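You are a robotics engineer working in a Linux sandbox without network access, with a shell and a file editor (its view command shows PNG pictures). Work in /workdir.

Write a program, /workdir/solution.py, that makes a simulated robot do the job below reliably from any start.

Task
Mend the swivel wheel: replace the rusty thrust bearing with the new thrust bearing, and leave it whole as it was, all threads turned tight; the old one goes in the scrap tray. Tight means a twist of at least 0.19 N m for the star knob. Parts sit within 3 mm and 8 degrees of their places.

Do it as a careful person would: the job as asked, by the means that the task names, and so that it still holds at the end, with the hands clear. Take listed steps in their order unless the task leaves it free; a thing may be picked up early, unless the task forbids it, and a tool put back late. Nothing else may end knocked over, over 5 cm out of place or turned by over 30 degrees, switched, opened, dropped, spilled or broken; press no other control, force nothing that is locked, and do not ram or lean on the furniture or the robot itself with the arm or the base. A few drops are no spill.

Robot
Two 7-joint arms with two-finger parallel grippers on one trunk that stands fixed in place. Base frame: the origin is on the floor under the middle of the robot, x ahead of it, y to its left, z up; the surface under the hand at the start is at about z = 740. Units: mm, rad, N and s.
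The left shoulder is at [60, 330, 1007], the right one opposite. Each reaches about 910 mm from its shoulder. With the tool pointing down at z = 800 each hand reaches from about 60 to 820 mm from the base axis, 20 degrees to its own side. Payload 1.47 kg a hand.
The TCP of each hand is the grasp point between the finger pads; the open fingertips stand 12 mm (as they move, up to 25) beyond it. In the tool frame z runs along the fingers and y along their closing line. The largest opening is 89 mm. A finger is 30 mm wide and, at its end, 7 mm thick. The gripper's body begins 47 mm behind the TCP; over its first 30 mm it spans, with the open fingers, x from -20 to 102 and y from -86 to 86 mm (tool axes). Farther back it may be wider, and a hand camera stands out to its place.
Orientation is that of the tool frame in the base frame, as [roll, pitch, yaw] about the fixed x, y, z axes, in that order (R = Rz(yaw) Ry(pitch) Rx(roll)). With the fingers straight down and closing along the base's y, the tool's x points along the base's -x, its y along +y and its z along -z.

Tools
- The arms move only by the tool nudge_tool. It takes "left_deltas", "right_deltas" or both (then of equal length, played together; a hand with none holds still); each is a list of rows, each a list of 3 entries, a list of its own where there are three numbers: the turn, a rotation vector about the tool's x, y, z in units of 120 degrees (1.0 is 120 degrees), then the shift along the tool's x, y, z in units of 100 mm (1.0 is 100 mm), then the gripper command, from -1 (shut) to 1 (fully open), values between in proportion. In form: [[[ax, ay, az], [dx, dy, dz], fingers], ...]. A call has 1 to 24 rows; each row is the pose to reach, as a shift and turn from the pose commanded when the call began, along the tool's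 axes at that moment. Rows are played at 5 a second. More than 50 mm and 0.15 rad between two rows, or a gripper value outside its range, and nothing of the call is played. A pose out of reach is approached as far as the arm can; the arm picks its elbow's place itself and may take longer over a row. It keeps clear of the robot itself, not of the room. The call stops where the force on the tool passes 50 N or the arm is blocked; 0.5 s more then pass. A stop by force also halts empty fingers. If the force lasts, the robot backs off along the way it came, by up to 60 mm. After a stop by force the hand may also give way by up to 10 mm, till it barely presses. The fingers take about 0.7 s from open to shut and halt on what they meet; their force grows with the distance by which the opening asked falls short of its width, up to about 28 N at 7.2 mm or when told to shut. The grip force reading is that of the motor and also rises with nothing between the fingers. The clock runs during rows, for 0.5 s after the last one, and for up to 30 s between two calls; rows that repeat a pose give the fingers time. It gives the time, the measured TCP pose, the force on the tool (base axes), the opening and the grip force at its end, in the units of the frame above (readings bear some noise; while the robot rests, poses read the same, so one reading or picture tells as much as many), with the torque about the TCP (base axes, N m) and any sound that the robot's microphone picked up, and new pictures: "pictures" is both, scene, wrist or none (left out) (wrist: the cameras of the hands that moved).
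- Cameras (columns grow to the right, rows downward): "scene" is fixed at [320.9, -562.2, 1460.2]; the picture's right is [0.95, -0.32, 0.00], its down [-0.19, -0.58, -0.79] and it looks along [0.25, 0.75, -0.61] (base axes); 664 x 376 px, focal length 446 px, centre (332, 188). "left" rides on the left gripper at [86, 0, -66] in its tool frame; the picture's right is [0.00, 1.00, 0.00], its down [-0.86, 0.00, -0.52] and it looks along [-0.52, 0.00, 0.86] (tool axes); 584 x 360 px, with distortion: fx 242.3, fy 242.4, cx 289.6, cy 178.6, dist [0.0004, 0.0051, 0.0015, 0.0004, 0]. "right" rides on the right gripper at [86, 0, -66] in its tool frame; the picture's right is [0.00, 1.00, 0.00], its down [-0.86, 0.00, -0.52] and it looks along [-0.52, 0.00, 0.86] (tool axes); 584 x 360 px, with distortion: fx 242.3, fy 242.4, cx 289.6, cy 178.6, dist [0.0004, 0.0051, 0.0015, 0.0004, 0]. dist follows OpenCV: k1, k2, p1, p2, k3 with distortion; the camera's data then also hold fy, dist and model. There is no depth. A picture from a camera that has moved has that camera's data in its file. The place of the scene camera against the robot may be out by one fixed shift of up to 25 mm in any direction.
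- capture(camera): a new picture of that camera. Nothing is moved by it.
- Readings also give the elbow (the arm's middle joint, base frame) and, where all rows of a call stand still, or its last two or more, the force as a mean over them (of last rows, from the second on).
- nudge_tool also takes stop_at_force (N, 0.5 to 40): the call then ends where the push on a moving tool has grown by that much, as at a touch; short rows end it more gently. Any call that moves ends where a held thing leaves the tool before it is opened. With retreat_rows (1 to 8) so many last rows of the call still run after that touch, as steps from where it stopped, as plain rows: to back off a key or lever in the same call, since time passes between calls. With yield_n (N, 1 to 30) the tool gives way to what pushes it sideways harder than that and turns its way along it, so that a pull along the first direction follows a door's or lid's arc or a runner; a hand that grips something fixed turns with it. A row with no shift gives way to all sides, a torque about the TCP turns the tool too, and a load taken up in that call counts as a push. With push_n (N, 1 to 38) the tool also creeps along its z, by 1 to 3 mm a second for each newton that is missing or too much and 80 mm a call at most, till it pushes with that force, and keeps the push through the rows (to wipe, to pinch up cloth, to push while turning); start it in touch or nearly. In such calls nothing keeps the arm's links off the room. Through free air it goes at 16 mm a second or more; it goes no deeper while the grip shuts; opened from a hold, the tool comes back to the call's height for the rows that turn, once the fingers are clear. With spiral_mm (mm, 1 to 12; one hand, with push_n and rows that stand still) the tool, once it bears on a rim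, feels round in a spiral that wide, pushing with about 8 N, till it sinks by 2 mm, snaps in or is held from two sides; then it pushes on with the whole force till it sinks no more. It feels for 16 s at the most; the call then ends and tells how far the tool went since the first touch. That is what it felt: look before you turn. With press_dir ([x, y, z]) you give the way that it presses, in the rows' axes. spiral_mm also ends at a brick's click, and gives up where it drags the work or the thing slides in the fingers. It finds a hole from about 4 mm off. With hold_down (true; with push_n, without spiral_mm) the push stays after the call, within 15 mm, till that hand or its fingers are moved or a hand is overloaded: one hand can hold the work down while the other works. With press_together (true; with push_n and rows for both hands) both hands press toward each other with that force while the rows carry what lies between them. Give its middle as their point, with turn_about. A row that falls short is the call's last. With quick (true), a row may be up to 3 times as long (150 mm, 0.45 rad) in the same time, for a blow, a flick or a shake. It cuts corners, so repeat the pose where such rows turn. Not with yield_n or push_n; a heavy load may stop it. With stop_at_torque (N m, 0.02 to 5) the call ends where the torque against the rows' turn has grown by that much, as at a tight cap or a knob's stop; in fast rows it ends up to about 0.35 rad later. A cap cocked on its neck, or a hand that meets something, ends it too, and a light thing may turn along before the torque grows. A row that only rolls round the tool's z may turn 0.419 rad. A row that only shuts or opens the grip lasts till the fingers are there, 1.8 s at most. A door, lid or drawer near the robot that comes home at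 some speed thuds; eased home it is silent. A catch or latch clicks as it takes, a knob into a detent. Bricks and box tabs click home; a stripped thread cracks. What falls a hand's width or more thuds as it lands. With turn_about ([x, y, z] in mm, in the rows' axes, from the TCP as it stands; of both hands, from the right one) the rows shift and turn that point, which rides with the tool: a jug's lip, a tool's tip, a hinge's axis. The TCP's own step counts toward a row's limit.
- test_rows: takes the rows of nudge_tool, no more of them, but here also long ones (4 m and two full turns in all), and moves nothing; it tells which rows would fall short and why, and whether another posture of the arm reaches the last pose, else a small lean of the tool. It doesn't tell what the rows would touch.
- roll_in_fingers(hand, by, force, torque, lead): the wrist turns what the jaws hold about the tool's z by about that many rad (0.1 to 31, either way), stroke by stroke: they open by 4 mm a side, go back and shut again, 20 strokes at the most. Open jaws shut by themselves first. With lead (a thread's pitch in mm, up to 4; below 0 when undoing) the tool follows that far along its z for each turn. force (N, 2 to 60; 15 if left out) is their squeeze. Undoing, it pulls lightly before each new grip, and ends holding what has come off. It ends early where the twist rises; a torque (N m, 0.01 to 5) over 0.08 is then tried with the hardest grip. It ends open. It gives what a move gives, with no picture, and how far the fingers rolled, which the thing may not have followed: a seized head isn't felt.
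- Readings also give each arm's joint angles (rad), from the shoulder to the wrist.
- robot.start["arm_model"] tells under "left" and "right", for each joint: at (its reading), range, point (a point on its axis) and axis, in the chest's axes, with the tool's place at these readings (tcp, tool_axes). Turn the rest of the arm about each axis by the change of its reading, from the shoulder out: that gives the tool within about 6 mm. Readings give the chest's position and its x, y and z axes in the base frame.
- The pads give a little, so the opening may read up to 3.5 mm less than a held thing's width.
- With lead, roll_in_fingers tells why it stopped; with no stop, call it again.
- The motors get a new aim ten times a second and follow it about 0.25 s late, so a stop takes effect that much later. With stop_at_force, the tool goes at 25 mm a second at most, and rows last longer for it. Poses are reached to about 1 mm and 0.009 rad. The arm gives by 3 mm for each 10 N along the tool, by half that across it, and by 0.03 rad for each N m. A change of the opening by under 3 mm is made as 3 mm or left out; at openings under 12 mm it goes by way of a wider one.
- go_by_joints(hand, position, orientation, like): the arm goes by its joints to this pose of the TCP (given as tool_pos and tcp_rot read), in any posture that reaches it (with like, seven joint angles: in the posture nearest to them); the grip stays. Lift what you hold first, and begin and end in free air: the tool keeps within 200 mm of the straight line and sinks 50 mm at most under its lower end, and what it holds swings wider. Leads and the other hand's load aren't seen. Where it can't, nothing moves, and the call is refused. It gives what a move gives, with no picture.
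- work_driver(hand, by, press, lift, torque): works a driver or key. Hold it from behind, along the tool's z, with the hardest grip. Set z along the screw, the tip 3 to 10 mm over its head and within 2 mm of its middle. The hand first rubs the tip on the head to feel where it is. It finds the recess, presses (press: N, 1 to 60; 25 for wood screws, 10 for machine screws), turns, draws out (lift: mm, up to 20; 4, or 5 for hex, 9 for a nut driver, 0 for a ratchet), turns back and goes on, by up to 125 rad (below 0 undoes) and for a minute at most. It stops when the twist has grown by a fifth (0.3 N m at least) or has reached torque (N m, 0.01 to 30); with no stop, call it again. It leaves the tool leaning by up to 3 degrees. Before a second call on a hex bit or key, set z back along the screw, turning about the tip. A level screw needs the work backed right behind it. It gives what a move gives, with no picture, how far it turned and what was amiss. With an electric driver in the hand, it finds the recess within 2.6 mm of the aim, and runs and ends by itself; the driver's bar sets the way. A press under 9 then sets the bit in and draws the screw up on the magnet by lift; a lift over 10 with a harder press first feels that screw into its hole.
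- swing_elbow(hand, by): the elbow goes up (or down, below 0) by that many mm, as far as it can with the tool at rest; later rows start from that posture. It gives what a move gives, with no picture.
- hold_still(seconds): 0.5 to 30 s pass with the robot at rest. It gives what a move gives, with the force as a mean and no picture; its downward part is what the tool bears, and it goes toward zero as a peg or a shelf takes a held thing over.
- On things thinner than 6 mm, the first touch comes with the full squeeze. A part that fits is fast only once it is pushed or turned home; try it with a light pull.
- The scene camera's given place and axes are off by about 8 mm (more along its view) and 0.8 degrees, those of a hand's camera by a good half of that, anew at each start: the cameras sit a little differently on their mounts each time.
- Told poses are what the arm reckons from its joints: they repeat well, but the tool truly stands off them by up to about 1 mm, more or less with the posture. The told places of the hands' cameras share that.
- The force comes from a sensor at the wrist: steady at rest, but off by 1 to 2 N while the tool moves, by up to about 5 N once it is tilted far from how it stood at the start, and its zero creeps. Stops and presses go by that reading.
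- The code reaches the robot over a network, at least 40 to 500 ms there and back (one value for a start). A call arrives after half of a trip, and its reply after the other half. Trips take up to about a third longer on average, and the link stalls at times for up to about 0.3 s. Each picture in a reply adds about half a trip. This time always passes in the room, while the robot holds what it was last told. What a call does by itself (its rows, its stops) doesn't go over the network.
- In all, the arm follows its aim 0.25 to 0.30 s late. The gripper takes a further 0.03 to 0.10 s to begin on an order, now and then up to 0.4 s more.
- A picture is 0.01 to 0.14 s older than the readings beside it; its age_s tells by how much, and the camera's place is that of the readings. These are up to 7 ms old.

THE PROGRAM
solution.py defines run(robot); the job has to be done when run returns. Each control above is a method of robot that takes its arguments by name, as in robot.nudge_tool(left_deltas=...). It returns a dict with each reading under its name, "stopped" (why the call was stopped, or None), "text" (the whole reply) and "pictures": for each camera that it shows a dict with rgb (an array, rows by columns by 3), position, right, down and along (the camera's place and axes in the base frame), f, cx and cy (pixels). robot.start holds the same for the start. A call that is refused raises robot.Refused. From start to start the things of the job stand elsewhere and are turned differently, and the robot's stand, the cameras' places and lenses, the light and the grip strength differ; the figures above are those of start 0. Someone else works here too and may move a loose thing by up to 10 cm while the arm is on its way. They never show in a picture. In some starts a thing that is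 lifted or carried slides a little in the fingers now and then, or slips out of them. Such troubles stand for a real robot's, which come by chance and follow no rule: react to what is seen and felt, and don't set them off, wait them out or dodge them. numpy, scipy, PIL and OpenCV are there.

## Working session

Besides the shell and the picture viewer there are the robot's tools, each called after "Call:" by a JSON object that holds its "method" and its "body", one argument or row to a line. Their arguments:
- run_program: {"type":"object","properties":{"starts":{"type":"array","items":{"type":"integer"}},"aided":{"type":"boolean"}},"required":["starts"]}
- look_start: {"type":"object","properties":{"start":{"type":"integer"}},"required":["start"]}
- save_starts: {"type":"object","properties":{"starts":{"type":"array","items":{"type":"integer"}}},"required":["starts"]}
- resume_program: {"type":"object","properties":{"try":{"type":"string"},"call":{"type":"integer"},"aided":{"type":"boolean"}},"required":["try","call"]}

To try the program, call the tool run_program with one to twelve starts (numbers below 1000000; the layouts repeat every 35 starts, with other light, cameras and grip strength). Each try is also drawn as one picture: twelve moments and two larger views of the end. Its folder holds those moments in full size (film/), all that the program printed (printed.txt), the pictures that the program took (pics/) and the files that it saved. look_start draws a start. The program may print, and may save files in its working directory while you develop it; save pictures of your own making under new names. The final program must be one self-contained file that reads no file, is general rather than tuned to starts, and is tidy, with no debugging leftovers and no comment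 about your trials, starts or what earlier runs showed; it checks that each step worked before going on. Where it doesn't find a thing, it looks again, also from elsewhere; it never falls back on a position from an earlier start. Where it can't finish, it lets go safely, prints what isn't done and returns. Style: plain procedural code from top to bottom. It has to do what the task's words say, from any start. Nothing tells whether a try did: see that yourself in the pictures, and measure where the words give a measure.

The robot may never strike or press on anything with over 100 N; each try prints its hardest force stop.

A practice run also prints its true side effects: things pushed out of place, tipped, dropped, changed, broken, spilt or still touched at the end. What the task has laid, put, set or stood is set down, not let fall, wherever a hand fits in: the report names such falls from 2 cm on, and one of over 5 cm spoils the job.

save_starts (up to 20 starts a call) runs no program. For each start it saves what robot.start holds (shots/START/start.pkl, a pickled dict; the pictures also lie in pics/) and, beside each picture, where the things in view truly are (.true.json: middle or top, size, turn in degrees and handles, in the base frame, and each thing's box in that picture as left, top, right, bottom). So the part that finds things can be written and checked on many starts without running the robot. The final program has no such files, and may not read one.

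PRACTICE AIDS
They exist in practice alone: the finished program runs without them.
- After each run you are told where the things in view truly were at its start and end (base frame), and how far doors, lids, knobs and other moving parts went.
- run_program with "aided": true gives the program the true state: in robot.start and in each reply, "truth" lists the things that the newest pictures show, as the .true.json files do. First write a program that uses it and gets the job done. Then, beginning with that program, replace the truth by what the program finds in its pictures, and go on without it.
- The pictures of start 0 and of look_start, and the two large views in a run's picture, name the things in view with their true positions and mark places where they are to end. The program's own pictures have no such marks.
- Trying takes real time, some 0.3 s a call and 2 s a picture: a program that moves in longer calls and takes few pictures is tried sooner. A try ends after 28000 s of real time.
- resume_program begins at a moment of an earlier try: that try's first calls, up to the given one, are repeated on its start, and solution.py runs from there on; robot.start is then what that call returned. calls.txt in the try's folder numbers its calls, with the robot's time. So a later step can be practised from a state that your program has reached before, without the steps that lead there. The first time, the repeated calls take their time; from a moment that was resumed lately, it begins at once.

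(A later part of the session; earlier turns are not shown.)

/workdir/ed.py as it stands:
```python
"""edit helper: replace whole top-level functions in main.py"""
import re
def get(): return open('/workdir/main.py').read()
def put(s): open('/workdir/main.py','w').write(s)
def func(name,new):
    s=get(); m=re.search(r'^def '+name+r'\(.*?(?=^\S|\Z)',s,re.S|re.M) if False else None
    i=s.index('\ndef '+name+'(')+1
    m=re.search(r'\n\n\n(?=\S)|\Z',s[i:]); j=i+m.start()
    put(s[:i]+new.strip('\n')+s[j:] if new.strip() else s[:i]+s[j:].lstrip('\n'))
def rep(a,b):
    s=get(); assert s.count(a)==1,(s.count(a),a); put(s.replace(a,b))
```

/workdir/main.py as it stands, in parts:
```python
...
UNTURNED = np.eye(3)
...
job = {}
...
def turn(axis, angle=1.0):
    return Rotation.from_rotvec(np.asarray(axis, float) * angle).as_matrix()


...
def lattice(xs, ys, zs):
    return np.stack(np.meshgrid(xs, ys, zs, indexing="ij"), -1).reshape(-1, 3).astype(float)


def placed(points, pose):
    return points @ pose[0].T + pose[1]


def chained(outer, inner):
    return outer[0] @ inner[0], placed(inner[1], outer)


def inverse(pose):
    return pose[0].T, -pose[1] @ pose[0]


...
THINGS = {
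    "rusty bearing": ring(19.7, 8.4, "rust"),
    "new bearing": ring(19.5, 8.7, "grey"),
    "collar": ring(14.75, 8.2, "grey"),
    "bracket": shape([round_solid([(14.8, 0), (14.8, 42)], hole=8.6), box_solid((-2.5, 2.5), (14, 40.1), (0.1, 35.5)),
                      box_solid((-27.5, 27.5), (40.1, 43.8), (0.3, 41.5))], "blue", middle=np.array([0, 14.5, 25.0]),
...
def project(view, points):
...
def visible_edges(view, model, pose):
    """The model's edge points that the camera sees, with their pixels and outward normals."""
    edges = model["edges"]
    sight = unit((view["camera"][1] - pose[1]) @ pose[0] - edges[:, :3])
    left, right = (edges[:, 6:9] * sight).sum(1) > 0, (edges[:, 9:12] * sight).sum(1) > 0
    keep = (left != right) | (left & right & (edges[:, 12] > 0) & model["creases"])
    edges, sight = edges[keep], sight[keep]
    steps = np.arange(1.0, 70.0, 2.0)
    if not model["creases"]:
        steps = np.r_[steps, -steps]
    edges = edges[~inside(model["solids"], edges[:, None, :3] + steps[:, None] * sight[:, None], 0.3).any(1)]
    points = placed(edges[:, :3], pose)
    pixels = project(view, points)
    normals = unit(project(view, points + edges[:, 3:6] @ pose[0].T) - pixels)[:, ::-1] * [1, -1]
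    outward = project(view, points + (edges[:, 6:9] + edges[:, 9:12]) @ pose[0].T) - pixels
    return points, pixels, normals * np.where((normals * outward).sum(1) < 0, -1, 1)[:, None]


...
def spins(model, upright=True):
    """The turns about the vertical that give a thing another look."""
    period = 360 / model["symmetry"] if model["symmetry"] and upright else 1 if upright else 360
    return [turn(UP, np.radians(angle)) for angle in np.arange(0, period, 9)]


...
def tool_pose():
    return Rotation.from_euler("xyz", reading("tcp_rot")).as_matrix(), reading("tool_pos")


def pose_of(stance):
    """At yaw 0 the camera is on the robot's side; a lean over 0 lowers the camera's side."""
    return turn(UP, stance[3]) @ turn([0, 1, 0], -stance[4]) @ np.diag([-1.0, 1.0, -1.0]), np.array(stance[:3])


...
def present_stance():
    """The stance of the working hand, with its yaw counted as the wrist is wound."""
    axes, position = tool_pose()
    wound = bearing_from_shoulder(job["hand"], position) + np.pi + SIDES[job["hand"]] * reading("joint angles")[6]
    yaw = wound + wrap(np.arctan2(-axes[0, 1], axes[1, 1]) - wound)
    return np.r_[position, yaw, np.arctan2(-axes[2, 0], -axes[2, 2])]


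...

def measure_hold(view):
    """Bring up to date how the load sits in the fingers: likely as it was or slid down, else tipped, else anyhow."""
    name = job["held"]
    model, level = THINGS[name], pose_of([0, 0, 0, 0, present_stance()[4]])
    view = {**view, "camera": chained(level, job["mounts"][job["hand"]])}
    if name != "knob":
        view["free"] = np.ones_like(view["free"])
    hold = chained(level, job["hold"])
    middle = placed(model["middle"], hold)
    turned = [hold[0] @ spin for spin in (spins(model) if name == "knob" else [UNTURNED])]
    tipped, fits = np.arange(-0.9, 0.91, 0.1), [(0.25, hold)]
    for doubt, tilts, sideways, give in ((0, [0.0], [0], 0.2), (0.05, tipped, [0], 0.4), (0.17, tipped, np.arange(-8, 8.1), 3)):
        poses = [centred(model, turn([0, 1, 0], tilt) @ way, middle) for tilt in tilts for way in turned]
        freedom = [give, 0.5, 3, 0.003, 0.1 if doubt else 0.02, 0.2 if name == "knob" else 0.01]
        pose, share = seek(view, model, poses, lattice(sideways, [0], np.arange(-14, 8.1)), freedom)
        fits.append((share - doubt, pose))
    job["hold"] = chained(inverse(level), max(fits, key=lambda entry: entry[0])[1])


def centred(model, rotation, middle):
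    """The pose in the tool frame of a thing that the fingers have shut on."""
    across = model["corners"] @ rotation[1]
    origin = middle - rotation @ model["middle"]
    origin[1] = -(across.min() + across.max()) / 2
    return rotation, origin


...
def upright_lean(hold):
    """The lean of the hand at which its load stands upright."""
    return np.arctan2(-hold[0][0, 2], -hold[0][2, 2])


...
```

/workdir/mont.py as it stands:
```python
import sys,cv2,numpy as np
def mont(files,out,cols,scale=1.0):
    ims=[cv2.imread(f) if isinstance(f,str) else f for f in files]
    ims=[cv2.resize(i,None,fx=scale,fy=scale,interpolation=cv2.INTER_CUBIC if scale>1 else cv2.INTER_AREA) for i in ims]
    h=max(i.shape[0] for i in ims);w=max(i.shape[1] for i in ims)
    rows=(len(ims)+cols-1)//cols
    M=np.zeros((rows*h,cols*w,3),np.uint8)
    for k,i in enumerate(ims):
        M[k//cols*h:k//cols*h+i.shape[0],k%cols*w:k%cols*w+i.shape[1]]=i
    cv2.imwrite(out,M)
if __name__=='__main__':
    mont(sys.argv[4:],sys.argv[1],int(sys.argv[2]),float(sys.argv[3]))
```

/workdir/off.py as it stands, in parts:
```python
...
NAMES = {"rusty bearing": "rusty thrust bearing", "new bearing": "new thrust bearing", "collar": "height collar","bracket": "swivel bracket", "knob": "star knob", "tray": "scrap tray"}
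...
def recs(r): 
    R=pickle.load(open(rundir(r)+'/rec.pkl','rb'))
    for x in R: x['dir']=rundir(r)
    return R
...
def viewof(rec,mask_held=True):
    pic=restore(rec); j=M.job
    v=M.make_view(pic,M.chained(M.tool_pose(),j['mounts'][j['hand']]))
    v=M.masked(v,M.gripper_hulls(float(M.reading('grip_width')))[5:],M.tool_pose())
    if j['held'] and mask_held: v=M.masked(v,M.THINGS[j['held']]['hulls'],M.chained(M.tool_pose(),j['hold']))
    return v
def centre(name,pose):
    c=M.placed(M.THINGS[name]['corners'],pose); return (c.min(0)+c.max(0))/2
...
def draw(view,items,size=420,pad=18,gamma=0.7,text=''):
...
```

```bash
cd /workdir && awk '/transfer \(.new/{p=1} /transfer \(.bracket., .stem/{p=0} p' runs/014_start9/log.txt | grep -v "let_go" | sed -E 's/ +/ /g; s/stopped in row.*//' | cut -c1-150 | grep -v "1 {'pictures" | head -100; cat t12.py
```

```text
123 452.4 transfer ('new bearing', 'stem')
123 452.4 pick ('new bearing', 'stem')
123 452.4 = plan_pick new bearing right [688.1 43.2 784.6 y-225 l-0.78] w 39.0 (0.5s)
124 458.5 . r 17 [683.9 -111.4 977.3 y222 l-0.41] w 56.8 F [-0.1 -0.1 -0.1] Tz -0.04 
125 459.9 . r 2 [681.9 -99.5 984.3 y216 l-0.44] w 56.8 F [-0.3 -0.1 -0.1] Tz -0.05 
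126 463.4 . r 12 [687.7 8.8 984.3 y153 l-0.70] w 56.8 F [ 0.3 -0.6 -0.3] Tz -0.03 
127 466.1 . r 4 [687.3 44.5 884.7 y135 l-0.78] w 56.8 F [ 0.4 -0.1 -1. ] Tz -0.07 
128 468.3 . r 2 [688.4 42.5 829.0 y135 l-0.78] w 56.8 F [ 0.1 0.2 -0.6] Tz -0.06 
129 469.6 = accept new bearing True share 0.78 col 0.64 at [693.6 37.4 760.3] tilt 0 ERR [0.6 0.4 2.3] ttilt 0 [0.78] (0.0s)
129 469.6 = plan_pick new bearing right [688.7 42.3 784.5 y-225 l-0.78] w 39.0 (0.5s)
130 471.6 . r 1 [688.4 43.0 825.2 y135 l-0.79] w 56.8 F [ 0.1 0.4 -0.8] Tz -0.08 
131 474.9 . r 11 {'stop_at_force': 7} [688.9 42.6 784.0 y135 l-0.78] w 56.8 F [ 0.1 0. -0.8] Tz -0.05 
132 476.3 . r 1 [688.8 42.5 783.9 y135 l-0.78] w 38.9 F [ 0. -0.2 -0.7] Tz -0.07 
133 479.2 . r 9 {'stop_at_force': 10} [688.6 42.6 824.2 y135 l-0.78] w 38.9 F [ 0.3 0.1 -1.5] Tz -0.08 
134 480.5 = measure_hold new bearing [0.67, 0.78, 0.78] mid [-10.6 -0.1 20.6] up -0.68 at [693.7 37.8 801.8] tilt 5 ERR [ 0.7 -0.2 3.8] ttilt 1 (0.2s)
134 480.5 put ('new bearing', 'stem')
135 482.7 . r 3 [686.4 30.1 886.1 y135 l-0.77] w 38.9 F [ 0.1 0.2 -0.6] Tz -0.07 
136 484.2 . r 3 [681.7 5.1 962.9 y135 l-0.73] w 38.9 F [ 0.4 -0.3 -1.8] Tz -0.05 
137 485.6 . r 1 [679.3 -6.1 986.6 y135 l-0.72] w 38.9 F [ 0.4 0. -0.9] Tz -0.08 
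138 487.2 . r 2 [671.3 -46.7 985.2 y135 l-0.69] w 38.9 F [ 0.2 -0.4 -1.2] Tz -0.04 
139 488.4 . r 1 [672.6 -47.3 985.0 y135 l-0.68] w 38.9 F [ 0. -0.1 -1.1] Tz -0.04 
140 489.6 = measure_hold new bearing [0.72, 0.74, 0.75] mid [-10.3 -0.2 20.5] up -0.68 at [676.2 -50.5 962.7] tilt 1 ERR [ 0.2 -0.5 3.7] ttilt 6 (0.2s
141 491.2 . r 1 [671.7 -46.8 982.6 y135 l-0.69] w 38.9 F [ 0.4 -0.2 -1.4] Tz -0.06 
142 492.6 . r 1 [670.9 -46.3 977.1 y135 l-0.69] w 38.9 F [ 0.2 0. -1.5] Tz -0.06 
143 495.4 . r 9 {'stop_at_force': 3} [672.2 -47.0 964.9 y135 l-0.69] w 38.9 F [ 0.2 -0.2 -1. ] Tz -0.04 
144 498.0 . r 8 {'stop_at_force': 10} [671.7 -46.9 953.4 y135 l-0.68] w 38.9 F [ 1.7 -2. 0.2] Tz -0.05 
145 499.9 . r 24 {'stop_at_force': 8} [671.8 -46.9 953.4 y135 l-0.68] w 38.9 F [ 1.1 -1.1 0.4] Tz -0.06 STOP 
146 502.5 . r 7 {'stop_at_force': 10} [671.5 -46.1 985.4 y135 l-0.68] w 38.9 F [ 0.1 -0.3 -1.5] Tz -0.04 
147 503.7 = measure_hold new bearing [0.73, 0.73, 0.73] mid [-10.2 -0.1 20.5] up -0.69 at [675. -49.8 962.7] tilt 0 ERR [ 1. -0.8 4.7] ttilt 6 (0.2s)
148 505.4 . r 1 [671.2 -46.7 984.7 y135 l-0.68] w 38.9 F [ 0.1 -0.7 -2.2] Tz -0.01 
149 506.6 = measure_hold new bearing [0.72, 0.71, 0.71] mid [-10.1 -0.2 20.5] up -0.69 at [674.9 -50.1 962.7] tilt 0 ERR [ 0.9 -0.1 3.7] ttilt 5 (0.2s
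150 508.2 . r 1 [672.3 -47.1 982.2 y135 l-0.69] w 38.9 F [ 0.2 0. -1.7] Tz -0.05 
151 509.4 . r 1 [671.4 -45.3 976.8 y135 l-0.69] w 38.9 F [ 0.1 -0.1 -1.3] Tz -0.05 
152 512.1 . r 8 {'stop_at_force': 3} [671.5 -47.0 964.4 y135 l-0.69] w 38.9 F [ 0.3 -0.2 -1.2] Tz -0.05 
153 514.6 . r 8 {'stop_at_force': 10} [671.5 -47.2 953.6 y135 l-0.68] w 38.9 F [ 0. 0. -1.2] Tz -0.02 
154 516.6 . r 24 {'stop_at_force': 8} [671.6 -46.9 953.6 y135 l-0.69] w 38.9 F [ 0. -0.1 -0.2] Tz -0.04 STOP 
155 519.2 . r 7 {'stop_at_force': 10} [671.6 -47.2 984.8 y135 l-0.69] w 38.9 F [ 0. -0.1 -1.4] Tz -0.05 
156 520.4 = measure_hold new bearing [0.73, 0.73, 0.73] mid [-10.1 -0.1 20.5] up -0.69 at [675.5 -50.9 962.3] tilt 0 ERR [ 0.5 -0.9 4.3] ttilt 5 (0.3s
157 522.2 . r 1 [671.0 -45.8 985.4 y135 l-0.69] w 38.9 F [ 0. -0.1 -1.2] Tz -0.05 
158 523.4 = measure_hold new bearing [0.73, 0.73, 0.73] mid [-10.1 -0.1 20.4] up -0.69 at [674.8 -49.5 962.7] tilt 0 ERR [ 0.8 -0.5 3.7] ttilt 5 (0.2s
159 525.2 . r 1 [673.3 -46.5 981.4 y135 l-0.69] w 38.9 F [ 0.1 -0.1 -1.3] Tz -0.06 
160 526.4 . r 1 [674.5 -47.1 977.5 y135 l-0.69] w 38.9 F [ 0.1 0.1 -0.9] Tz -0.06 
161 529.2 . r 9 {'stop_at_force': 3} [673.1 -46.1 964.9 y135 l-0.69] w 38.9 F [ 0. -0.1 -1.1] Tz -0.04 
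162 531.9 . r 9 {'stop_at_force': 10} [673.0 -47.2 962.1 y135 l-0.69] w 38.9 F [-1.6 -2. 0.5] Tz -0.06 STOP 
163 535.2 . r 1 {'push_n': 6, 'spiral_mm': 4, 'press_dir': [-0.6365371822219679, -0.0043132893092903135, 0.7712339535991992]} [671.7 -46.8 953.3 y135 
164 537.2 . r 24 {'stop_at_force': 8} [671.9 -46.6 953.3 y135 l-0.69] w 38.9 F [ 0. -0.4 0. ] Tz -0.03 STOP 
165 539.6 . r 7 {'stop_at_force': 10} [671.8 -47.1 985.3 y135 l-0.69] w 38.9 F [ 0.2 -0.1 -1.3] Tz -0.06 
166 540.8 = measure_hold new bearing [0.7, 0.71, 0.71] mid [-10.2 -0.1 20.6] up -0.69 at [675.6 -50.7 962.5] tilt 0 ERR [ 0.6 -0.7 4.5] ttilt 6 (0.2s)
167 542.6 . r 1 [671.0 -45.9 984.7 y135 l-0.69] w 38.9 F [ 0. -0.1 -1.2] Tz -0.05 
168 543.7 = measure_hold new bearing [0.7, 0.71, 0.71] mid [-10.2 -0.2 20.5] up -0.69 at [675. -49.4 962.5] tilt 0 ERR [ 1. -0.4 4.5] ttilt 6 (0.2s)
169 545.5 . r 1 [669.6 -46.5 981.9 y135 l-0.70] w 38.9 F [ 0. 0. -1.4] Tz -0.05 
170 546.8 . r 1 [669.8 -46.9 977.3 y135 l-0.69] w 38.9 F [ 0.2 -0.2 -1. ] Tz -0.05 
171 549.6 . r 9 {'stop_at_force': 3} [669.1 -46.6 964.8 y135 l-0.70] w 38.9 F [ 0. 0. -1.] Tz -0.06 
172 552.3 . r 8 {'stop_at_force': 10} [669.3 -46.9 953.6 y135 l-0.70] w 38.9 F [ 2.4 -1.2 0.3] Tz -0.05 
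173 554.2 . r 24 {'stop_at_force': 8} [669.4 -46.8 953.5 y135 l-0.70] w 38.9 F [ 0.8 -0.8 0.6] Tz -0.05 STOP 
174 556.6 . r 7 {'stop_at_force': 10} [669.4 -46.1 985.3 y135 l-0.70] w 38.9 F [ 0.1 0. -1.3] Tz -0.06 
175 557.9 = measure_hold new bearing [0.71, 0.71, 0.7] mid [-10.1 -0.1 20.5] up -0.70 at [673.3 -49.9 962.7] tilt 0 ERR [ 0.3 -0.9 3.7] ttilt 5 (0.2s)
176 559.7 . r 1 [671.5 -47.1 984.6 y135 l-0.70] w 38.9 F [ 0. 0.1 -1.3] Tz -0.06 
177 561.0 = measure_hold new bearing [0.71, 0.71, 0.7] mid [-10.2 -0.1 20.5] up -0.70 at [675.1 -50.7 962.5] tilt 0 ERR [ 1.1 -0.7 4.5] ttilt 5 (0.2s)
178 562.8 . r 1 [671.6 -43.0 981.3 y135 l-0.69] w 38.9 F [ 0. -0.4 -1.2] Tz -0.03 
179 564.1 . r 1 [671.0 -45.2 976.9 y135 l-0.69] w 38.9 F [ 0.2 0.1 -1.3] Tz -0.07 
180 566.8 . r 8 {'stop_at_force': 3} [672.1 -43.9 965.4 y135 l-0.70] w 38.9 F [ 0.1 -0.1 -1.3] Tz -0.05 
181 569.6 . r 9 {'stop_at_force': 10} [672.0 -46.1 953.3 y135 l-0.70] w 38.9 F [ 0.7 -2.5 0.7] Tz -0.06 
182 571.7 . r 24 {'stop_at_force': 8} [671.8 -46.2 953.3 y135 l-0.70] w 38.9 F [ 2.2 -1.3 0. ] Tz -0.04 STOP 
183 574.2 . r 7 {'stop_at_force': 10} [670.5 -45.3 984.6 y135 l-0.70] w 38.9 F [ 0. 0. -1.6] Tz -0.06 
184 575.4 = measure_hold new bearing [0.71, 0.71, 0.71] mid [-10.1 -0.1 20.5] up -0.70 at [674.5 -49.1 962.2] tilt 0 ERR [ 0.5 -0.1 4.2] ttilt 5 (0.2s
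185 577.2 . r 1 [671.7 -45.6 985.2 y135 l-0.70] w 38.9 F [ 0. -0.1 -1.5] Tz -0.05 
186 578.4 = measure_hold new bearing [0.71, 0.72, 0.71] mid [-10.1 -0.1 20.4] up -0.70 at [675.5 -49.2 963. ] tilt 0 ERR [ 0.5 -0.2 4. ] ttilt 5 (0.2s
187 580.0 . r 1 [671.4 -49.3 982.2 y135 l-0.70] w 38.9 F [-0.1 -0.3 -1.2] Tz -0.03 
188 581.3 . r 1 [671.6 -48.0 976.5 y135 l-0.70] w 38.9 F [ 0. 0.1 -1.2] Tz -0.06 
189 583.9 . r 8 {'stop_at_force': 3} [671.9 -48.6 964.4 y135 l-0.70] w 38.9 F [-0.1 -0.4 -1.3] Tz -0.02 
190 586.4 . r 8 {'stop_at_force': 10} [670.4 -48.1 953.9 y135 l-0.70] w 38.9 F [ 0.7 0.1 -0.6] Tz -0.05 
191 588.4 . r 24 {'stop_at_force': 8} [671.1 -47.0 953.4 y135 l-0.70] w 38.9 F [0.5 0.4 0.4] Tz -0.04 STOP 
192 590.8 . r 7 {'stop_at_force': 10} [670.9 -47.9 984.6 y135 l-0.70] w 38.9 F [ 0.3 -0.3 -1.5] Tz -0.06 
193 591.9 = measure_hold new bearing [0.71, 0.71, 0.7] mid [-10.2 -0.2 20.6] up -0.70 at [674.8 -51.7 962.3] tilt 0 ERR [ 0.8 -0.7 4.3] ttilt 5 (0.2s)
194 594.1 . r 2 [638.9 -14.7 984.8 y135 l-0.70] w 38.9 F [ 0.2 -0.5 -1. ] Tz -0.04 
195 597.2 . r 10 [486.5 143.4 815.4 y135 l-0.70] w 38.9 F [ 0.1 -0.3 -1. ] Tz -0.04 
196 598.6 = measure_hold new bearing [0.67, 0.69, 0.69] mid [-10. -0. 20.2] up -0.70 at [489.9 140.1 793.3] tilt 0 ERR [0.9 0.1 4.3] ttilt 5 (0.2s)
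197 600.6 . r 1 [486.2 143.4 809.8 y135 l-0.70] w 38.9 F [ 0.2 -0.1 -1.1] Tz -0.06 
198 603.0 . r 7 {'stop_at_force': 4} [486.5 143.9 777.2 y135 l-0.70] w 38.9 F [-0.2 -0.2 -0.9] Tz -0.02 
199 605.3 . r 4 {'stop_at_force': 3} [486.9 144.2 774.0 y135 l-0.70] w 38.9 F [ 0.2 -0.2 -0.1] Tz -0.05 STOP 
200 606.7 . r 1 [486.9 144.2 774.0 y135 l-0.70] w 52.9 F [ 0. 0. -0.2] Tz -0.05 
201 609.7 . r 10 {'stop_at_force': 10} [486.3 144.0 818.6 y135 l-0.70] w 52.9 F [ 0.1 -0.1 -0.8] Tz -0.06 
202 610.9 = accept new bearing True share 0.80 col 0.77 at [490.3 141.1 748.4] tilt 0 ERR [0.3 0.1 2.4] ttilt 0 [0.8] (0.0s)
202 610.9 pick ('new bearing', 'stem')
202 610.9 = plan_pick new bearing right [490.3 141.1 769.0 y-225 l0.00] w 39.1 (0.9s)
203 614.5 . r 6 [490.0 140.9 814.4 y135 l-0.00] w 56.8 F [-0.2 -0.5 -0.1] Tz -0.01 
204 615.8 = accept new bearing True share 0.66 col 0.69 at [490.4 140.7 748.6] tilt 0 ERR [ 0.4 -0.3 2.6] ttilt 0 [0.66] (0.0s)
204 615.8 = plan_pick new bearing right [490.4 140.7 769.1 y-225 l0.00] w 39.1 (0.8s)
205 618.1 . r 1 [490.3 141.4 808.5 y135 l-0.00] w 56.8 F [-0.3 -0.3 0. ] Tz -0.01 
206 621.1 . r 10 {'stop_at_force': 7} [490.7 139.9 769.3 y135 l-0.00] w 56.8 F [-0.1 -0.1 0.1] Tz 0.00 
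207 623.2 . r 1 [490.7 140.0 769.6 y135 l-0.00] w 38.4 F [ 0.1 -0.1 0.1] Tz -0.01 
208 626.0 . r 9 {'stop_at_force': 10} [490.8 140.4 810.1 y135 l0.00] w 38.4 F [-0.4 -0.2 -0.8] Tz -0.01 
209 627.2 = measure_hold new bearing [0.61, 0.61, 0.64] mid [-0.8 0.1 21.9] up -0.01 at [490. 140.8 787.7] tilt 1 ERR [ 0. -0.2 1.7] ttilt 0 (0.2s)
209 627.2 put ('new bearing', 'stem')
210 631.0 . r 10 [644.1 -17.5 984.5 y135 l-0.01] w 38.4 F [-0.4 -0.3 -0.8] Tz -0.01 
211 632.4 . r 2 [674.9 -50.5 985.1 y135 l-0.01] w 38.4 F [-0.5 -0.2 -0.2] Tz -0.02 
212 633.7 . r 1 [676.4 -50.4 984.7 y135 l-0.01] w 38.4 F [-0.5 -0.2 -0.8] Tz -0.01 
213 634.9 = measure_hold new bearing [0.62, 0.62, 0.61] mid [-0.7 -0.1 21.9] up -0.02 at [676. -50. 962.7] tilt 0 ERR [-0. -0. 1.7] ttilt 1 (0.2s)
214 636.6 . r 1 [675.6 -50.0 981.3 y135 l-0.01] w 38.4 F [-0.4 -0.5 -0.6] Tz -0.01 
from off import *
import sys
sk=M.seek; S=[]
def seek(*a): r=sk(*a); S.append(round(r[1],2)); return r
M.seek=seek
last=None
for r in recs(sys.argv[1]):
    if r['f']!='measure_hold': last=None if r['job']['held'] is None else last; continue
    v=viewof(r,False); n=M.job['held']
    if last and last[0]==n: M.job['hold']=last[1]
    S.clear(); M.measure_hold(v); last=n,M.job['hold']
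    p=M.chained(M.tool_pose(),M.job['hold']); t=r['truth'].get(NAMES[n])
    if t and (n!='bracket' or r['pic'][0]%3==0): print(r['pic'][0],n,S,M.placed(M.THINGS[n]['middle'],M.job['hold']),'err',centre(n,p)-t['centre'],'tilt',round(np.degrees(np.arccos(min(1,p[0][2,2])))),t['tilt'])
```

```bash
cd /workdir && cat > t18.py <<'EOF'
"""replay holds from the planned hold on; print only records with errors"""
from off import *
import sys
sk=M.seek; S=[]
def seek(*a): r=sk(*a); S.append(round(r[1],2)); return r
M.seek=seek
for d in sorted(glob.glob(f'runs/{sys.argv[1]}*')):
  last=None
  for r in recs(d[5:]):
    if r['f']!='measure_hold': last=None if r['job']['held'] is None else last; continue
    v=viewof(r,False); n=M.job['held']
    if len(sys.argv)>2 and sys.argv[2] not in n+'all': continue
    if last and last[0]==n: M.job['hold']=last[1]
    before=M.job['hold']
    S.clear(); M.measure_hold(v); last=n,M.job['hold']
    p=M.chained(M.tool_pose(),M.job['hold']); p0=M.chained(M.tool_pose(),before); t=r['truth'].get(NAMES[n])
    tl=lambda p: round(np.degrees(np.arccos(min(1,p[0][2,2]))))
    if t:
        e=centre(n,p)-t['centre']; e0=centre(n,p0)-t['centre']
        bad=np.abs(e[:2]).max()>1.8 or abs(e[2]-(M.job['stack'][1][2]-865))>2 or abs(tl(p)-t['tilt'])>2
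        if bad or len(sys.argv)>2: print(d[5:],r['pic'][0],n[:6],f"l{M.upright_lean(before):.2f}",S,'was',e0,tl(p0),'now',e,tl(p),'true',t['tilt'],'<<<'*int(bad))
EOF
python3 t18.py 01[34] bearing; python3 t18.py 01[34] collar
```

```text
013_start0 107 rusty  l-0.77 [0.64, 0.73, 0.74] was [-0.5 -0.3  2.4] 0 now [-0.6 -0.1  0.4] 8 true 0 <<<
013_start0 112 rusty  l-0.92 [0.61, 0.74, 0.75] was [-0.8 -0.4  0.6] 0 now [-0.6 -0.2  3. ] 13 true 8 <<<
013_start0 114 rusty  l-0.70 [0.64, 0.67, 0.66] was [-0.   0.1  3.1] 0 now [-0.1  0.1  1.4] 0 true 5 <<<
013_start0 132 new be l0.00 [0.72, 0.72, 0.75] was [-0.3 -0.   1.6] 0 now [-0.1 -0.2  1.5] 0 true 0 
013_start0 136 new be l-0.00 [0.67, 0.68, 0.67] was [0.7 0.4 1.4] 0 now [0.6 0.5 1.5] 1 true 0 
014_start1 91 rusty  l0.60 [0.58, 0.58, 0.58] was [-0.8  0.2  0.7] 0 now [-0.8  0.1  0.3] 0 true 0 
014_start1 95 rusty  l0.61 [0.53, 0.61, 0.6] was [-1.3  0.3  0.4] 0 now [-1.3  0.4 -5.4] 17 true 0 <<<
014_start1 99 rusty  l0.90 [0.43, 0.58, 0.7] was [-0.6 -0.2 -6.1] 12 now [-0.5 -0.1 -0.9] 2 true 5 <<<
014_start1 112 rusty  l-0.01 [0.6, 0.6, 0.6] was [-1.5 -0.1 -0.1] 0 now [-1.4  0.1  0.5] 0 true 0 
014_start1 116 rusty  l-0.01 [0.62, 0.63, 0.64] was [-1.3  0.5  0.3] 0 now [-1.3  0.6  0.3] 0 true 0 
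014_start1 118 rusty  l-0.01 [0.66, 0.66, 0.66] was [-0.6  0.5 -0.1] 0 now [-0.6  0.4 -0. ] 0 true 1 
014_start1 273 new be l0.30 [0.54, 0.55, 0.65] was [-0.8  0.1  0.6] 0 now [-0.8  0.2  0.7] 0 true 0 
014_start1 278 new be l0.30 [0.59, 0.59, 0.58] was [-0.9 -0.   0.7] 0 now [-1.  -0.2  0.5] 0 true 0 
014_start21 89 rusty  l-0.77 [0.61, 0.66, 0.62] was [0.1 0.5 1.8] 0 now [0.  0.1 0.8] 0 true 0 
014_start23 84 rusty  l0.60 [0.56, 0.56, 0.59] was [-0.8 -0.3 -1. ] 0 now [-0.7  0.2 -0.7] 0 true 0 
014_start23 88 rusty  l0.60 [0.6, 0.6, 0.62] was [-0.4 -0.1 -0.2] 0 now [-0.3  0.  -0.1] 0 true 0 
014_start3 89 rusty  l-0.78 [0.7, 0.72, 0.71] was [-1.1  0.2  1.5] 0 now [-1.2  0.3  0.2] 0 true 0 
014_start3 93 rusty  l-0.78 [0.74, 0.72, 0.72] was [-0.4 -0.6  0.3] 0 now [-0.4 -0.5  0.5] 0 true 0 
014_start3 95 rusty  l-0.77 [0.75, 0.75, 0.75] was [-0.9 -0.2  0.3] 0 now [-0.9 -0.1  0.5] 0 true 0 
014_start3 97 rusty  l-0.77 [0.76, 0.74, 0.75] was [-0.2 -0.8  1. ] 0 now [-0.2 -0.8  0.8] 0 true 0 
014_start3 114 new be l0.30 [0.58, 0.6, 0.62] was [0.6 0.  2. ] 0 now [0.1 0.1 1.6] 1 true 1 
014_start3 119 new be l0.28 [0.7, 0.7, 0.7] was [-0.2 -0.3  1.2] 0 now [-0.1 -0.3  1.4] 1 true 1 
014_start7 88 rusty  l-0.78 [0.62, 0.64, 0.63] was [-0.8 -0.6  0.3] 0 now [-1.  -0.4 -0.3] 0 true 0 
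014_start7 92 rusty  l-0.78 [0.31, 0.51, 0.74] was [ 0.6 -0.4 -0.7] 0 now [-1.3 -0.4 -1.1] 0 true 1 
014_start7 108 new be l0.00 [0.67, 0.69, 0.67] was [ 0.2 -0.6  1.4] 0 now [ 0.2 -0.7  1. ] 0 true 0 
014_start7 112 new be l-0.01 [0.52, 0.53, 0.61] was [-0.3 -0.8  0.1] 0 now [-0.3 -1.1  0.2] 0 true 0 
014_start9 90 rusty  l0.60 [0.62, 0.63, 0.64] was [ 0.4 -0.4  3.3] 0 now [ 0.3 -0.6  2.5] 0 true 0 
014_start9 94 rusty  l0.60 [0.48, 0.55, 0.6] was [ 0.5 -0.4  1.8] 0 now [ 0.4 -0.6  4.9] 9 true 0 <<<
014_start9 96 rusty  l0.76 [0.56, 0.56, 0.59] was [ 2.8 -2.2  4.9] 43 now [ 2.8 -2.1  4.9] 44 true 34 <<<
014_start9 98 rusty  l0.77 [0.57, 0.66, 0.66] was [0.4 0.1 5. ] 4 now [0.4 0.1 2. ] 6 true 6 
014_start9 111 rusty  l0.00 [0.6, 0.61, 0.62] was [ 1.3 -0.4  1.9] 0 now [ 1.2 -0.5  1.6] 1 true 0 
014_start9 115 rusty  l-0.01 [0.67, 0.67, 0.68] was [ 0.5 -0.8  2.2] 0 now [ 0.5 -0.9  2.2] 0 true 1 
014_start9 117 rusty  l-0.01 [0.63, 0.63, 0.62] was [ 0.8 -0.7  1.4] 0 now [ 0.8 -0.7  1.4] 0 true 1 
014_start9 134 new be l-0.78 [0.67, 0.78, 0.78] was [ 0.5 -0.5  2.1] 0 now [ 0.7 -0.2  3.8] 5 true 1 <<<
014_start9 140 new be l-0.68 [0.72, 0.74, 0.75] was [ 0.1 -0.4  3.4] 1 now [ 0.2 -0.5  3.7] 1 true 6 <<<
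014_start9 147 new be l-0.68 [0.73, 0.73, 0.73] was [ 1.  -0.7  4.6] 0 now [ 1.  -0.8  4.7] 0 true 6 <<<
014_start9 149 new be l-0.69 [0.72, 0.71, 0.71] was [ 0.8 -0.1  3.7] 0 now [ 0.9 -0.1  3.7] 0 true 5 <<<
014_start9 156 new be l-0.69 [0.73, 0.73, 0.73] was [ 0.5 -0.8  4.3] 0 now [ 0.5 -0.9  4.3] 0 true 5 <<<
014_start9 158 new be l-0.69 [0.73, 0.73, 0.73] was [ 0.9 -0.5  3.7] 0 now [ 0.8 -0.5  3.7] 0 true 5 <<<
014_start9 166 new be l-0.69 [0.7, 0.71, 0.71] was [ 0.6 -0.7  4.6] 0 now [ 0.6 -0.7  4.5] 0 true 6 <<<
014_start9 168 new be l-0.69 [0.7, 0.71, 0.71] was [ 0.9 -0.5  4.5] 0 now [ 1.  -0.4  4.5] 0 true 6 <<<
014_start9 175 new be l-0.69 [0.71, 0.71, 0.7] was [ 0.4 -0.8  3.7] 0 now [ 0.3 -0.9  3.7] 0 true 5 <<<
014_start9 177 new be l-0.70 [0.71, 0.71, 0.7] was [ 1.1 -0.7  4.6] 0 now [ 1.1 -0.7  4.5] 0 true 5 <<<
014_start9 184 new be l-0.70 [0.71, 0.71, 0.71] was [ 0.5 -0.1  4.1] 0 now [ 0.5 -0.1  4.2] 0 true 5 <<<
014_start9 186 new be l-0.70 [0.71, 0.72, 0.71] was [ 0.5 -0.2  3.9] 0 now [ 0.5 -0.2  4. ] 0 true 5 <<<
014_start9 193 new be l-0.70 [0.71, 0.71, 0.7] was [ 0.8 -0.7  4.5] 0 now [ 0.8 -0.7  4.3] 0 true 5 <<<
014_start9 196 new be l-0.70 [0.67, 0.69, 0.69] was [1.1 0.2 3.9] 0 now [0.9 0.1 4.3] 0 true 5 <<<
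014_start9 209 new be l-0.00 [0.61, 0.61, 0.64] was [0.3 0.1 2.9] 0 now [ 0.  -0.2  1.7] 1 true 0 
014_start9 213 new be l-0.01 [0.62, 0.62, 0.61] was [-0.1 -0.1  1.6] 0 now [-0.  -0.   1.7] 0 true 1 
013_start0 51 collar l0.00 [0.64, 0.7, 0.71] was [-0.8  0.7  1.7] 0 now [-0.3  0.7  1. ] 3 true 1 
013_start0 54 collar l-0.05 [0.73, 0.74, 0.77] was [ 0.3 -0.2  0.7] 0 now [ 0.4 -0.2  0.7] 0 true 2 
013_start0 177 collar l0.01 [0.63, 0.72, 0.72] was [-0.8 -0.2  1.1] 0 now [-0.7  0.3  0.5] 3 true 0 <<<
013_start0 183 collar l-0.05 [0.76, 0.77, 0.75] was [0.4 0.3 0.7] 0 now [0.4 0.3 0.5] 0 true 4 <<<
014_start1 50 collar l0.00 [0.64, 0.65, 0.66] was [-1.2  0.3 -0. ] 0 now [-1.1  0.5 -0.1] 0 true 0 
014_start1 53 collar l-0.01 [0.46, 0.47, 0.75] was [-0.9  0.1  0.6] 0 now [6.7 0.1 6.8] 39 true 0 <<<
014_start1 56 collar l0.68 [0.41, 0.64, 0.69] was [ 1.9 -0.2  9.3] 9 now [ 1.9 -0.3 -0.8] 34 true 30 <<<
014_start1 59 collar l-0.07 [0.51, 0.46, 0.48] was [ 1.2 -0.4 -2.1] 0 now [ 1.2 -0.1 -2.3] 1 true 4 <<<
014_start1 320 collar l-0.00 [0.56, 0.57, 0.54] was [-1.  -0.   0.4] 0 now [-1.  -0.2  0.3] 0 true 0 
014_start1 324 collar l0.00 [0.6, 0.62, 0.39] was [-0.6 -0.2 -0.5] 0 now [-0.6 -0.3 -0.6] 0 true 0 
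014_start21 52 collar l0.00 [0.49, 0.59, 0.61] was [-0.8 -0.1  1.6] 0 now [-0.5 -0.1  0.9] 4 true 0 <<<
014_start21 55 collar l-0.07 [0.65, 0.65, 0.68] was [ 0.3 -0.1  0.6] 0 now [ 0.3 -0.1  0.6] 0 true 4 <<<
014_start23 49 collar l0.00 [0.69, 0.7, 0.45] was [-1.4 -0.4 -0.6] 0 now [-1.3  0.2 -0.7] 0 true 0 
014_start23 52 collar l-0.00 [0.61, 0.66, 0.66] was [-1.6  0.4  0.1] 0 now [-1.6  0.5  0.2] 1 true 1 
014_start3 53 collar l0.00 [0.66, 0.69, 0.7] was [-0.9 -0.2  1. ] 0 now [-0.3 -0.   1.2] 1 true 0 
014_start3 56 collar l-0.01 [0.7, 0.72, 0.76] was [-0.7  0.6  1.7] 0 now [-0.6  0.5  1.6] 1 true 1 
014_start3 160 collar l-0.00 [0.68, 0.74, 0.74] was [0.  0.5 1.9] 0 now [-0.   0.2  1.4] 3 true 0 <<<
014_start3 165 collar l-0.06 [0.68, 0.68, 0.69] was [-0.2 -0.3  0.7] 0 now [-0.2 -0.3  0.6] 0 true 3 <<<
014_start7 52 collar l0.15 [0.66, 0.69, 0.71] was [0.3 0.4 0.9] 0 now [0.1 0.4 0.5] 0 true 0 
014_start7 56 collar l0.14 [0.64, 0.74, 0.72] was [-1.  -0.6 -2.9] 0 now [-1.  -0.6 -0.1] 3 true 1 
014_start7 154 collar l0.01 [0.57, 0.64, 0.68] was [-0.5  0.   1.2] 1 now [-0.6 -0.1  0.5] 3 true 1 
014_start7 159 collar l-0.05 [0.66, 0.64, 0.47] was [ 0.  -0.6  1.3] 1 now [ 0.  -0.5  1.1] 1 true 3 
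014_start9 53 collar l0.15 [0.62, 0.66, 0.66] was [0.1 0.1 2.2] 0 now [ 0.  -0.1  2. ] 0 true 0 
014_start9 57 collar l0.14 [0.71, 0.73, 0.73] was [0.6 0.  1.7] 0 now [0.6 0.  1.8] 1 true 0 
014_start9 255 collar l0.00 [0.66, 0.7, 0.71] was [ 1.1 -0.3  1.9] 1 now [ 1.1 -0.3  1.5] 2 true 1 
014_start9 260 collar l-0.02 [0.59, 0.59, 0.6] was [ 0.1 -0.7  2.1] 0 now [ 0.1 -0.6  2.5] 1 true 1 
```

```bash
cd /workdir && python3 -c "
from off import *
ims=[]
for run,n in (('014_start1',53),('014_start1',95),('014_start9',134),('014_start21',52)):
    r=[r for r in recs(run) if r['f']=='measure_hold' and r['pic'][0]==n][0]
    v=viewof(r,False); nm=M.job['held']; b=M.job['hold']; M.measure_hold(v)
    ims.append(cv2.resize(draw(v,[(M.THINGS[nm],M.chained(M.tool_pose(),b)),(M.THINGS[nm],M.chained(M.tool_pose(),M.job['hold']))],size=560),(560,480)))
cv2.imwrite('v/a.png',np.vstack([np.hstack(ims[:2]),np.hstack(ims[2:])]))
"
```

```text
(no output)
```

View /workdir/v/a.png

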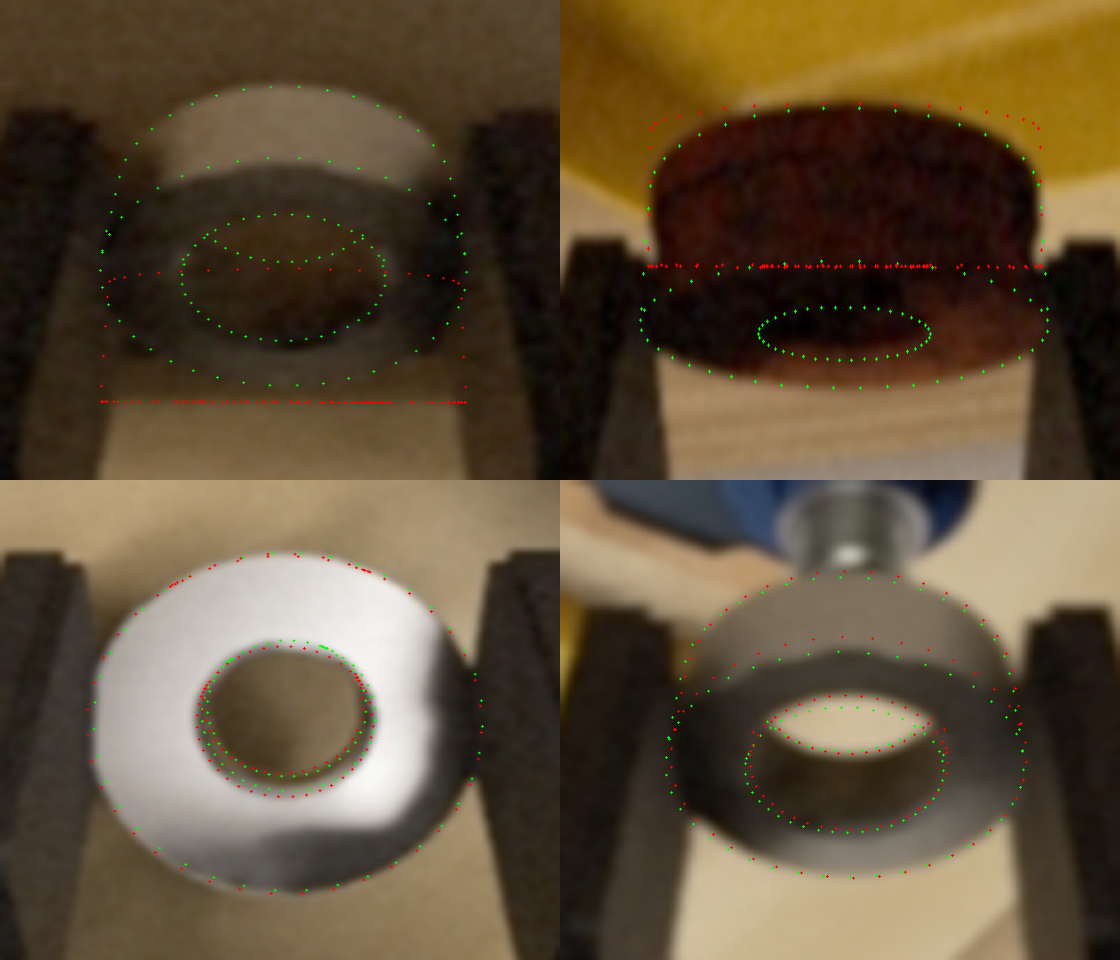

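```bash
cd /workdir && cp main.py main_v3.py && python3 - <<'EOF'
from ed import *
rep('''    points = placed(edges[:, :3], pose)
    pixels = project(view, points)
    normals =''','''    spacing = 1.8 * view["focal"][0] / max(np.linalg.norm(pose[1] - view["camera"][1]), 50)
    edges = edges[np.unique(np.round(project(view, placed(edges[:, :3], pose)) / spacing) @ [1, 1e4], return_index=True)[1]]
    points = placed(edges[:, :3], pose)
    pixels = project(view, points)
    normals =''')
rep('''"""The model's edge points that the camera sees, with their pixels and outward normals."""''','''"""The model's edge points that the camera sees, thinned where they crowd, with their pixels and outward normals."""''')
func('measure_hold','''
def measure_hold(view):
    """Bring up to date how the load sits in the fingers: likely as it was or slid down, else shifted, else tipped."""
    name = job["held"]
    model, level = THINGS[name], pose_of([0, 0, 0, 0, present_stance()[4]])
    view = {**view, "camera": chained(level, job["mounts"][job["hand"]])}
    if name != "knob":
        view["free"] = np.ones_like(view["free"])
    hold = chained(level, job["hold"])
    middle = placed(model["middle"], hold)
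    turned = [hold[0] @ spin for spin in (spins(model) if name == "knob" else [UNTURNED])]
    aside, tipped, fits = np.arange(-8, 8.1), np.arange(-0.9, 0.91, 0.1), [(0.25, hold)]
    for doubt, tilts, sideways, give, tip in ((0, [0], [0], 0.2, 0.002), (0.15, [0], aside, 2, 0.002), (0.25, tipped, aside, 2, 0.1)):
        poses = [centred(model, turn([0, 1, 0], tilt) @ way, middle) for tilt in tilts for way in turned]
        freedom = [give, 0.5, 3, 0.003, tip, 0.2 if name == "knob" else 0.01]
        pose, share = seek(view, model, poses, lattice(sideways, [0], np.arange(-14, 8.1)), freedom)
        fits.append((share - doubt, pose))
    job["hold"] = chained(inverse(level), max(fits, key=lambda entry: entry[0])[1])
''')
EOF
python3 t18.py 01[34] all | cut -c1-150 | awk '/<<</{print} {n++} END{print n}'; python3 t18.py 014 bearing | cut -c1-130 | sed -n 1,45p
```

```text
013_start0 107 rusty  l-0.77 [0.69, 0.76, 0.77] was [-0.5 -0.3  2.4] 0 now [-0.5 -0.2 -1. ] 0 true 0 <<<
014_start23 31 knob l0.00 [0.66, 0.74, 0.63] was [-0.2  0.6  3. ] 0 now [-2.8  0.1 -0.5] 0 true 1 <<<
014_start3 114 new be l0.30 [0.53, 0.71, 0.68] was [0.6 0.  2. ] 0 now [0.1 2.2 2.7] 0 true 1 <<<
014_start3 119 new be l0.30 [0.67, 0.7, 0.72] was [-0.2  1.9  2.3] 1 now [-0.1  1.9  2.5] 1 true 1 <<<
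014_start3 187 knob l-0.00 [0.82, 0.9, 0.89] was [ 0.4 -2.4  0.7] 1 now [ 0.4 -2.4  0.7] 1 true 1 <<<
014_start7 130 bracke l-0.00 [0.8, 0.84, 0.85] was [-1.9 -0.2 -0.2] 1 now [-2.1  0.1 -0.4] 1 true 1 <<<
014_start7 180 knob l0.00 [0.85, 0.88, 0.76] was [ 0.6 -2.  -0.2] 1 now [ 0.5 -2.1 -0.1] 0 true 0 <<<
014_start9 75 bracke l0.15 [0.78, 0.79, 0.8] was [8.6 2.2 1.2] 0 now [8.7 2.3 1.1] 0 true 1 <<<
014_start9 231 bracke l-0.15 [0.83, 0.85, 0.85] was [6.8 3.7 1.3] 0 now [6.8 3.3 0.8] 0 true 0 <<<
014_start9 278 knob l0.00 [0.82, 0.88, 0.84] was [-1.3  1.7  1.7] 1 now [-1.9 -0.2  0.5] 1 true 0 <<<
014_start9 284 knob l0.00 [0.81, 0.85, 0.78] was [ 2.6 -1.5  0.5] 1 now [ 2.7 -1.4  0.6] 1 true 1 <<<
123
014_start1 91 rusty  l0.60 [0.62, 0.53, 0.54] was [-0.8  0.2  0.7] 0 now [-0.8  0.1  0.2] 0 true 0 
014_start1 95 rusty  l0.60 [0.58, 0.58, 0.6] was [-1.3  0.4  0.3] 0 now [-1.3  0.4  0.4] 0 true 0 
014_start1 99 rusty  l0.60 [0.61, 0.57, 0.61] was [-1.   0.1 -0.4] 5 now [-1.   0.  -0.2] 5 true 5 
014_start1 112 rusty  l-0.01 [0.64, 0.63, 0.63] was [-1.5 -0.1 -0.1] 0 now [-1.4  0.1  0.5] 0 true 0 
014_start1 116 rusty  l-0.01 [0.63, 0.64, 0.64] was [-1.3  0.5  0.3] 0 now [-1.3  0.6  0.3] 0 true 0 
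014_start1 118 rusty  l-0.01 [0.66, 0.66, 0.67] was [-0.6  0.5 -0.1] 0 now [-0.7  0.4 -0. ] 0 true 1 
014_start1 273 new be l0.30 [0.54, 0.54, 0.55] was [-0.8  0.1  0.6] 0 now [-0.8  0.1  0.7] 0 true 0 
014_start1 278 new be l0.30 [0.6, 0.44, 0.56] was [-0.9 -0.1  0.7] 1 now [-1.  -0.2  0.5] 1 true 0 
014_start21 89 rusty  l-0.77 [0.63, 0.65, 0.65] was [0.1 0.5 1.8] 0 now [0.  0.1 0.8] 0 true 0 
014_start23 84 rusty  l0.60 [0.6, 0.53, 0.59] was [-0.8 -0.3 -1. ] 0 now [-0.7  0.2 -0.6] 0 true 0 
014_start23 88 rusty  l0.60 [0.6, 0.54, 0.63] was [-0.4 -0.1 -0.1] 0 now [-0.3 -0.  -0.1] 0 true 0 
014_start3 89 rusty  l-0.78 [0.67, 0.69, 0.71] was [-1.1  0.2  1.5] 0 now [-1.2  0.3  0.3] 0 true 0 
014_start3 93 rusty  l-0.78 [0.79, 0.81, 0.8] was [-0.4 -0.6  0.5] 1 now [-0.4 -0.6  0.7] 1 true 0 
014_start3 95 rusty  l-0.78 [0.77, 0.78, 0.77] was [-0.9 -0.2  0.5] 0 now [-0.9 -0.2  0.6] 0 true 0 
014_start3 97 rusty  l-0.78 [0.8, 0.81, 0.82] was [-0.2 -0.8  1. ] 1 now [-0.1 -0.8  0.8] 1 true 0 
014_start3 114 new be l0.30 [0.53, 0.71, 0.68] was [0.6 0.  2. ] 0 now [0.1 2.2 2.7] 0 true 1 <<<
014_start3 119 new be l0.30 [0.67, 0.7, 0.72] was [-0.2  1.9  2.3] 1 now [-0.1  1.9  2.5] 1 true 1 <<<
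014_start7 88 rusty  l-0.78 [0.68, 0.7, 0.69] was [-0.8 -0.6  0.3] 0 now [-1.  -0.4 -0. ] 0 true 0 
014_start7 92 rusty  l-0.78 [0.29, 0.73, 0.73] was [ 0.7 -0.4 -0.4] 0 now [-1.2 -0.3 -0.4] 0 true 1 
014_start7 108 new be l0.00 [0.68, 0.66, 0.65] was [ 0.2 -0.6  1.4] 0 now [ 0.2 -0.7  1.1] 0 true 0 
014_start7 112 new be l0.00 [0.52, 0.54, 0.6] was [-0.3 -0.9  0.2] 0 now [-0.3 -1.   0.2] 0 true 0 
014_start9 90 rusty  l0.60 [0.67, 0.64, 0.66] was [ 0.4 -0.4  3.3] 0 now [ 0.3 -0.6  2.5] 0 true 0 
014_start9 94 rusty  l0.60 [0.44, 0.41, 0.55] was [ 0.5 -0.5  1.8] 0 now [ 0.5 -0.5  1.7] 0 true 0 
014_start9 96 rusty  l0.60 [0.6, 0.58, 0.6] was [ 1.3 -1.1  2.3] 34 now [ 1.3 -1.2  2.4] 34 true 34 
014_start9 98 rusty  l0.60 [0.68, 0.62, 0.63] was [0.6 0.  1.9] 6 now [0.7 0.1 2. ] 6 true 6 
014_start9 111 rusty  l0.00 [0.62, 0.6, 0.64] was [ 1.3 -0.4  1.9] 0 now [ 1.2 -0.5  1.7] 0 true 0 
014_start9 115 rusty  l0.00 [0.67, 0.67, 0.7] was [ 0.5 -0.8  2.3] 1 now [ 0.5 -0.8  2.3] 1 true 1 
014_start9 117 rusty  l0.00 [0.65, 0.62, 0.65] was [ 0.7 -0.7  1.5] 1 now [ 0.7 -0.7  1.6] 1 true 1 
014_start9 134 new be l-0.78 [0.66, 0.68, 0.79] was [ 0.5 -0.5  2.1] 0 now [ 0.7 -0.2  2.9] 0 true 1 
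014_start9 140 new be l-0.78 [0.66, 0.65, 0.72] was [ 0.  -0.4  2.6] 6 now [ 0.  -0.3  2.5] 6 true 6 
014_start9 147 new be l-0.78 [0.66, 0.66, 0.72] was [ 0.8 -0.6  3.4] 6 now [ 0.8 -0.6  3.5] 6 true 6 
014_start9 149 new be l-0.78 [0.67, 0.66, 0.7] was [0.6 0.2 2.5] 5 now [0.7 0.2 2.3] 5 true 5 
014_start9 156 new be l-0.78 [0.65, 0.65, 0.72] was [ 0.3 -0.6  2.9] 5 now [ 0.2 -0.6  2.9] 5 true 5 
014_start9 158 new be l-0.78 [0.65, 0.65, 0.72] was [ 0.6 -0.2  2.3] 5 now [ 0.6 -0.3  2.2] 5 true 5 
014_start9 166 new be l-0.78 [0.65, 0.66, 0.69] was [ 0.4 -0.4  3.1] 5 now [ 0.4 -0.4  3.3] 5 true 6 
014_start9 168 new be l-0.78 [0.67, 0.68, 0.69] was [ 0.7 -0.2  3.3] 5 now [ 0.7 -0.2  3.3] 5 true 6 
014_start9 175 new be l-0.78 [0.65, 0.65, 0.69] was [ 0.1 -0.6  2.5] 5 now [ 0.1 -0.6  2.4] 5 true 5 
014_start9 177 new be l-0.78 [0.66, 0.66, 0.69] was [ 0.9 -0.4  3.3] 5 now [ 0.9 -0.5  3.3] 5 true 5 
014_start9 184 new be l-0.78 [0.69, 0.69, 0.69] was [0.2 0.1 2.9] 5 now [0.3 0.2 2.9] 5 true 5 
014_start9 186 new be l-0.78 [0.67, 0.67, 0.69] was [0.3 0.1 2.6] 5 now [0.3 0.1 2.6] 5 true 5 
014_start9 193 new be l-0.78 [0.66, 0.66, 0.68] was [ 0.6 -0.5  3.1] 4 now [ 0.6 -0.5  3.1] 4 true 5 
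014_start9 196 new be l-0.78 [0.65, 0.66, 0.7] was [0.8 0.4 2.7] 5 now [0.7 0.3 3.7] 5 true 5 
014_start9 209 new be l-0.00 [0.59, 0.64, 0.62] was [0.3 0.1 2.9] 0 now [ 0.  -0.2  1.8] 0 true 0 
014_start9 213 new be l-0.00 [0.62, 0.7, 0.6] was [-0.2 -0.2  1.8] 0 now [-0.  -0.1  1.8] 0 true 1 
```

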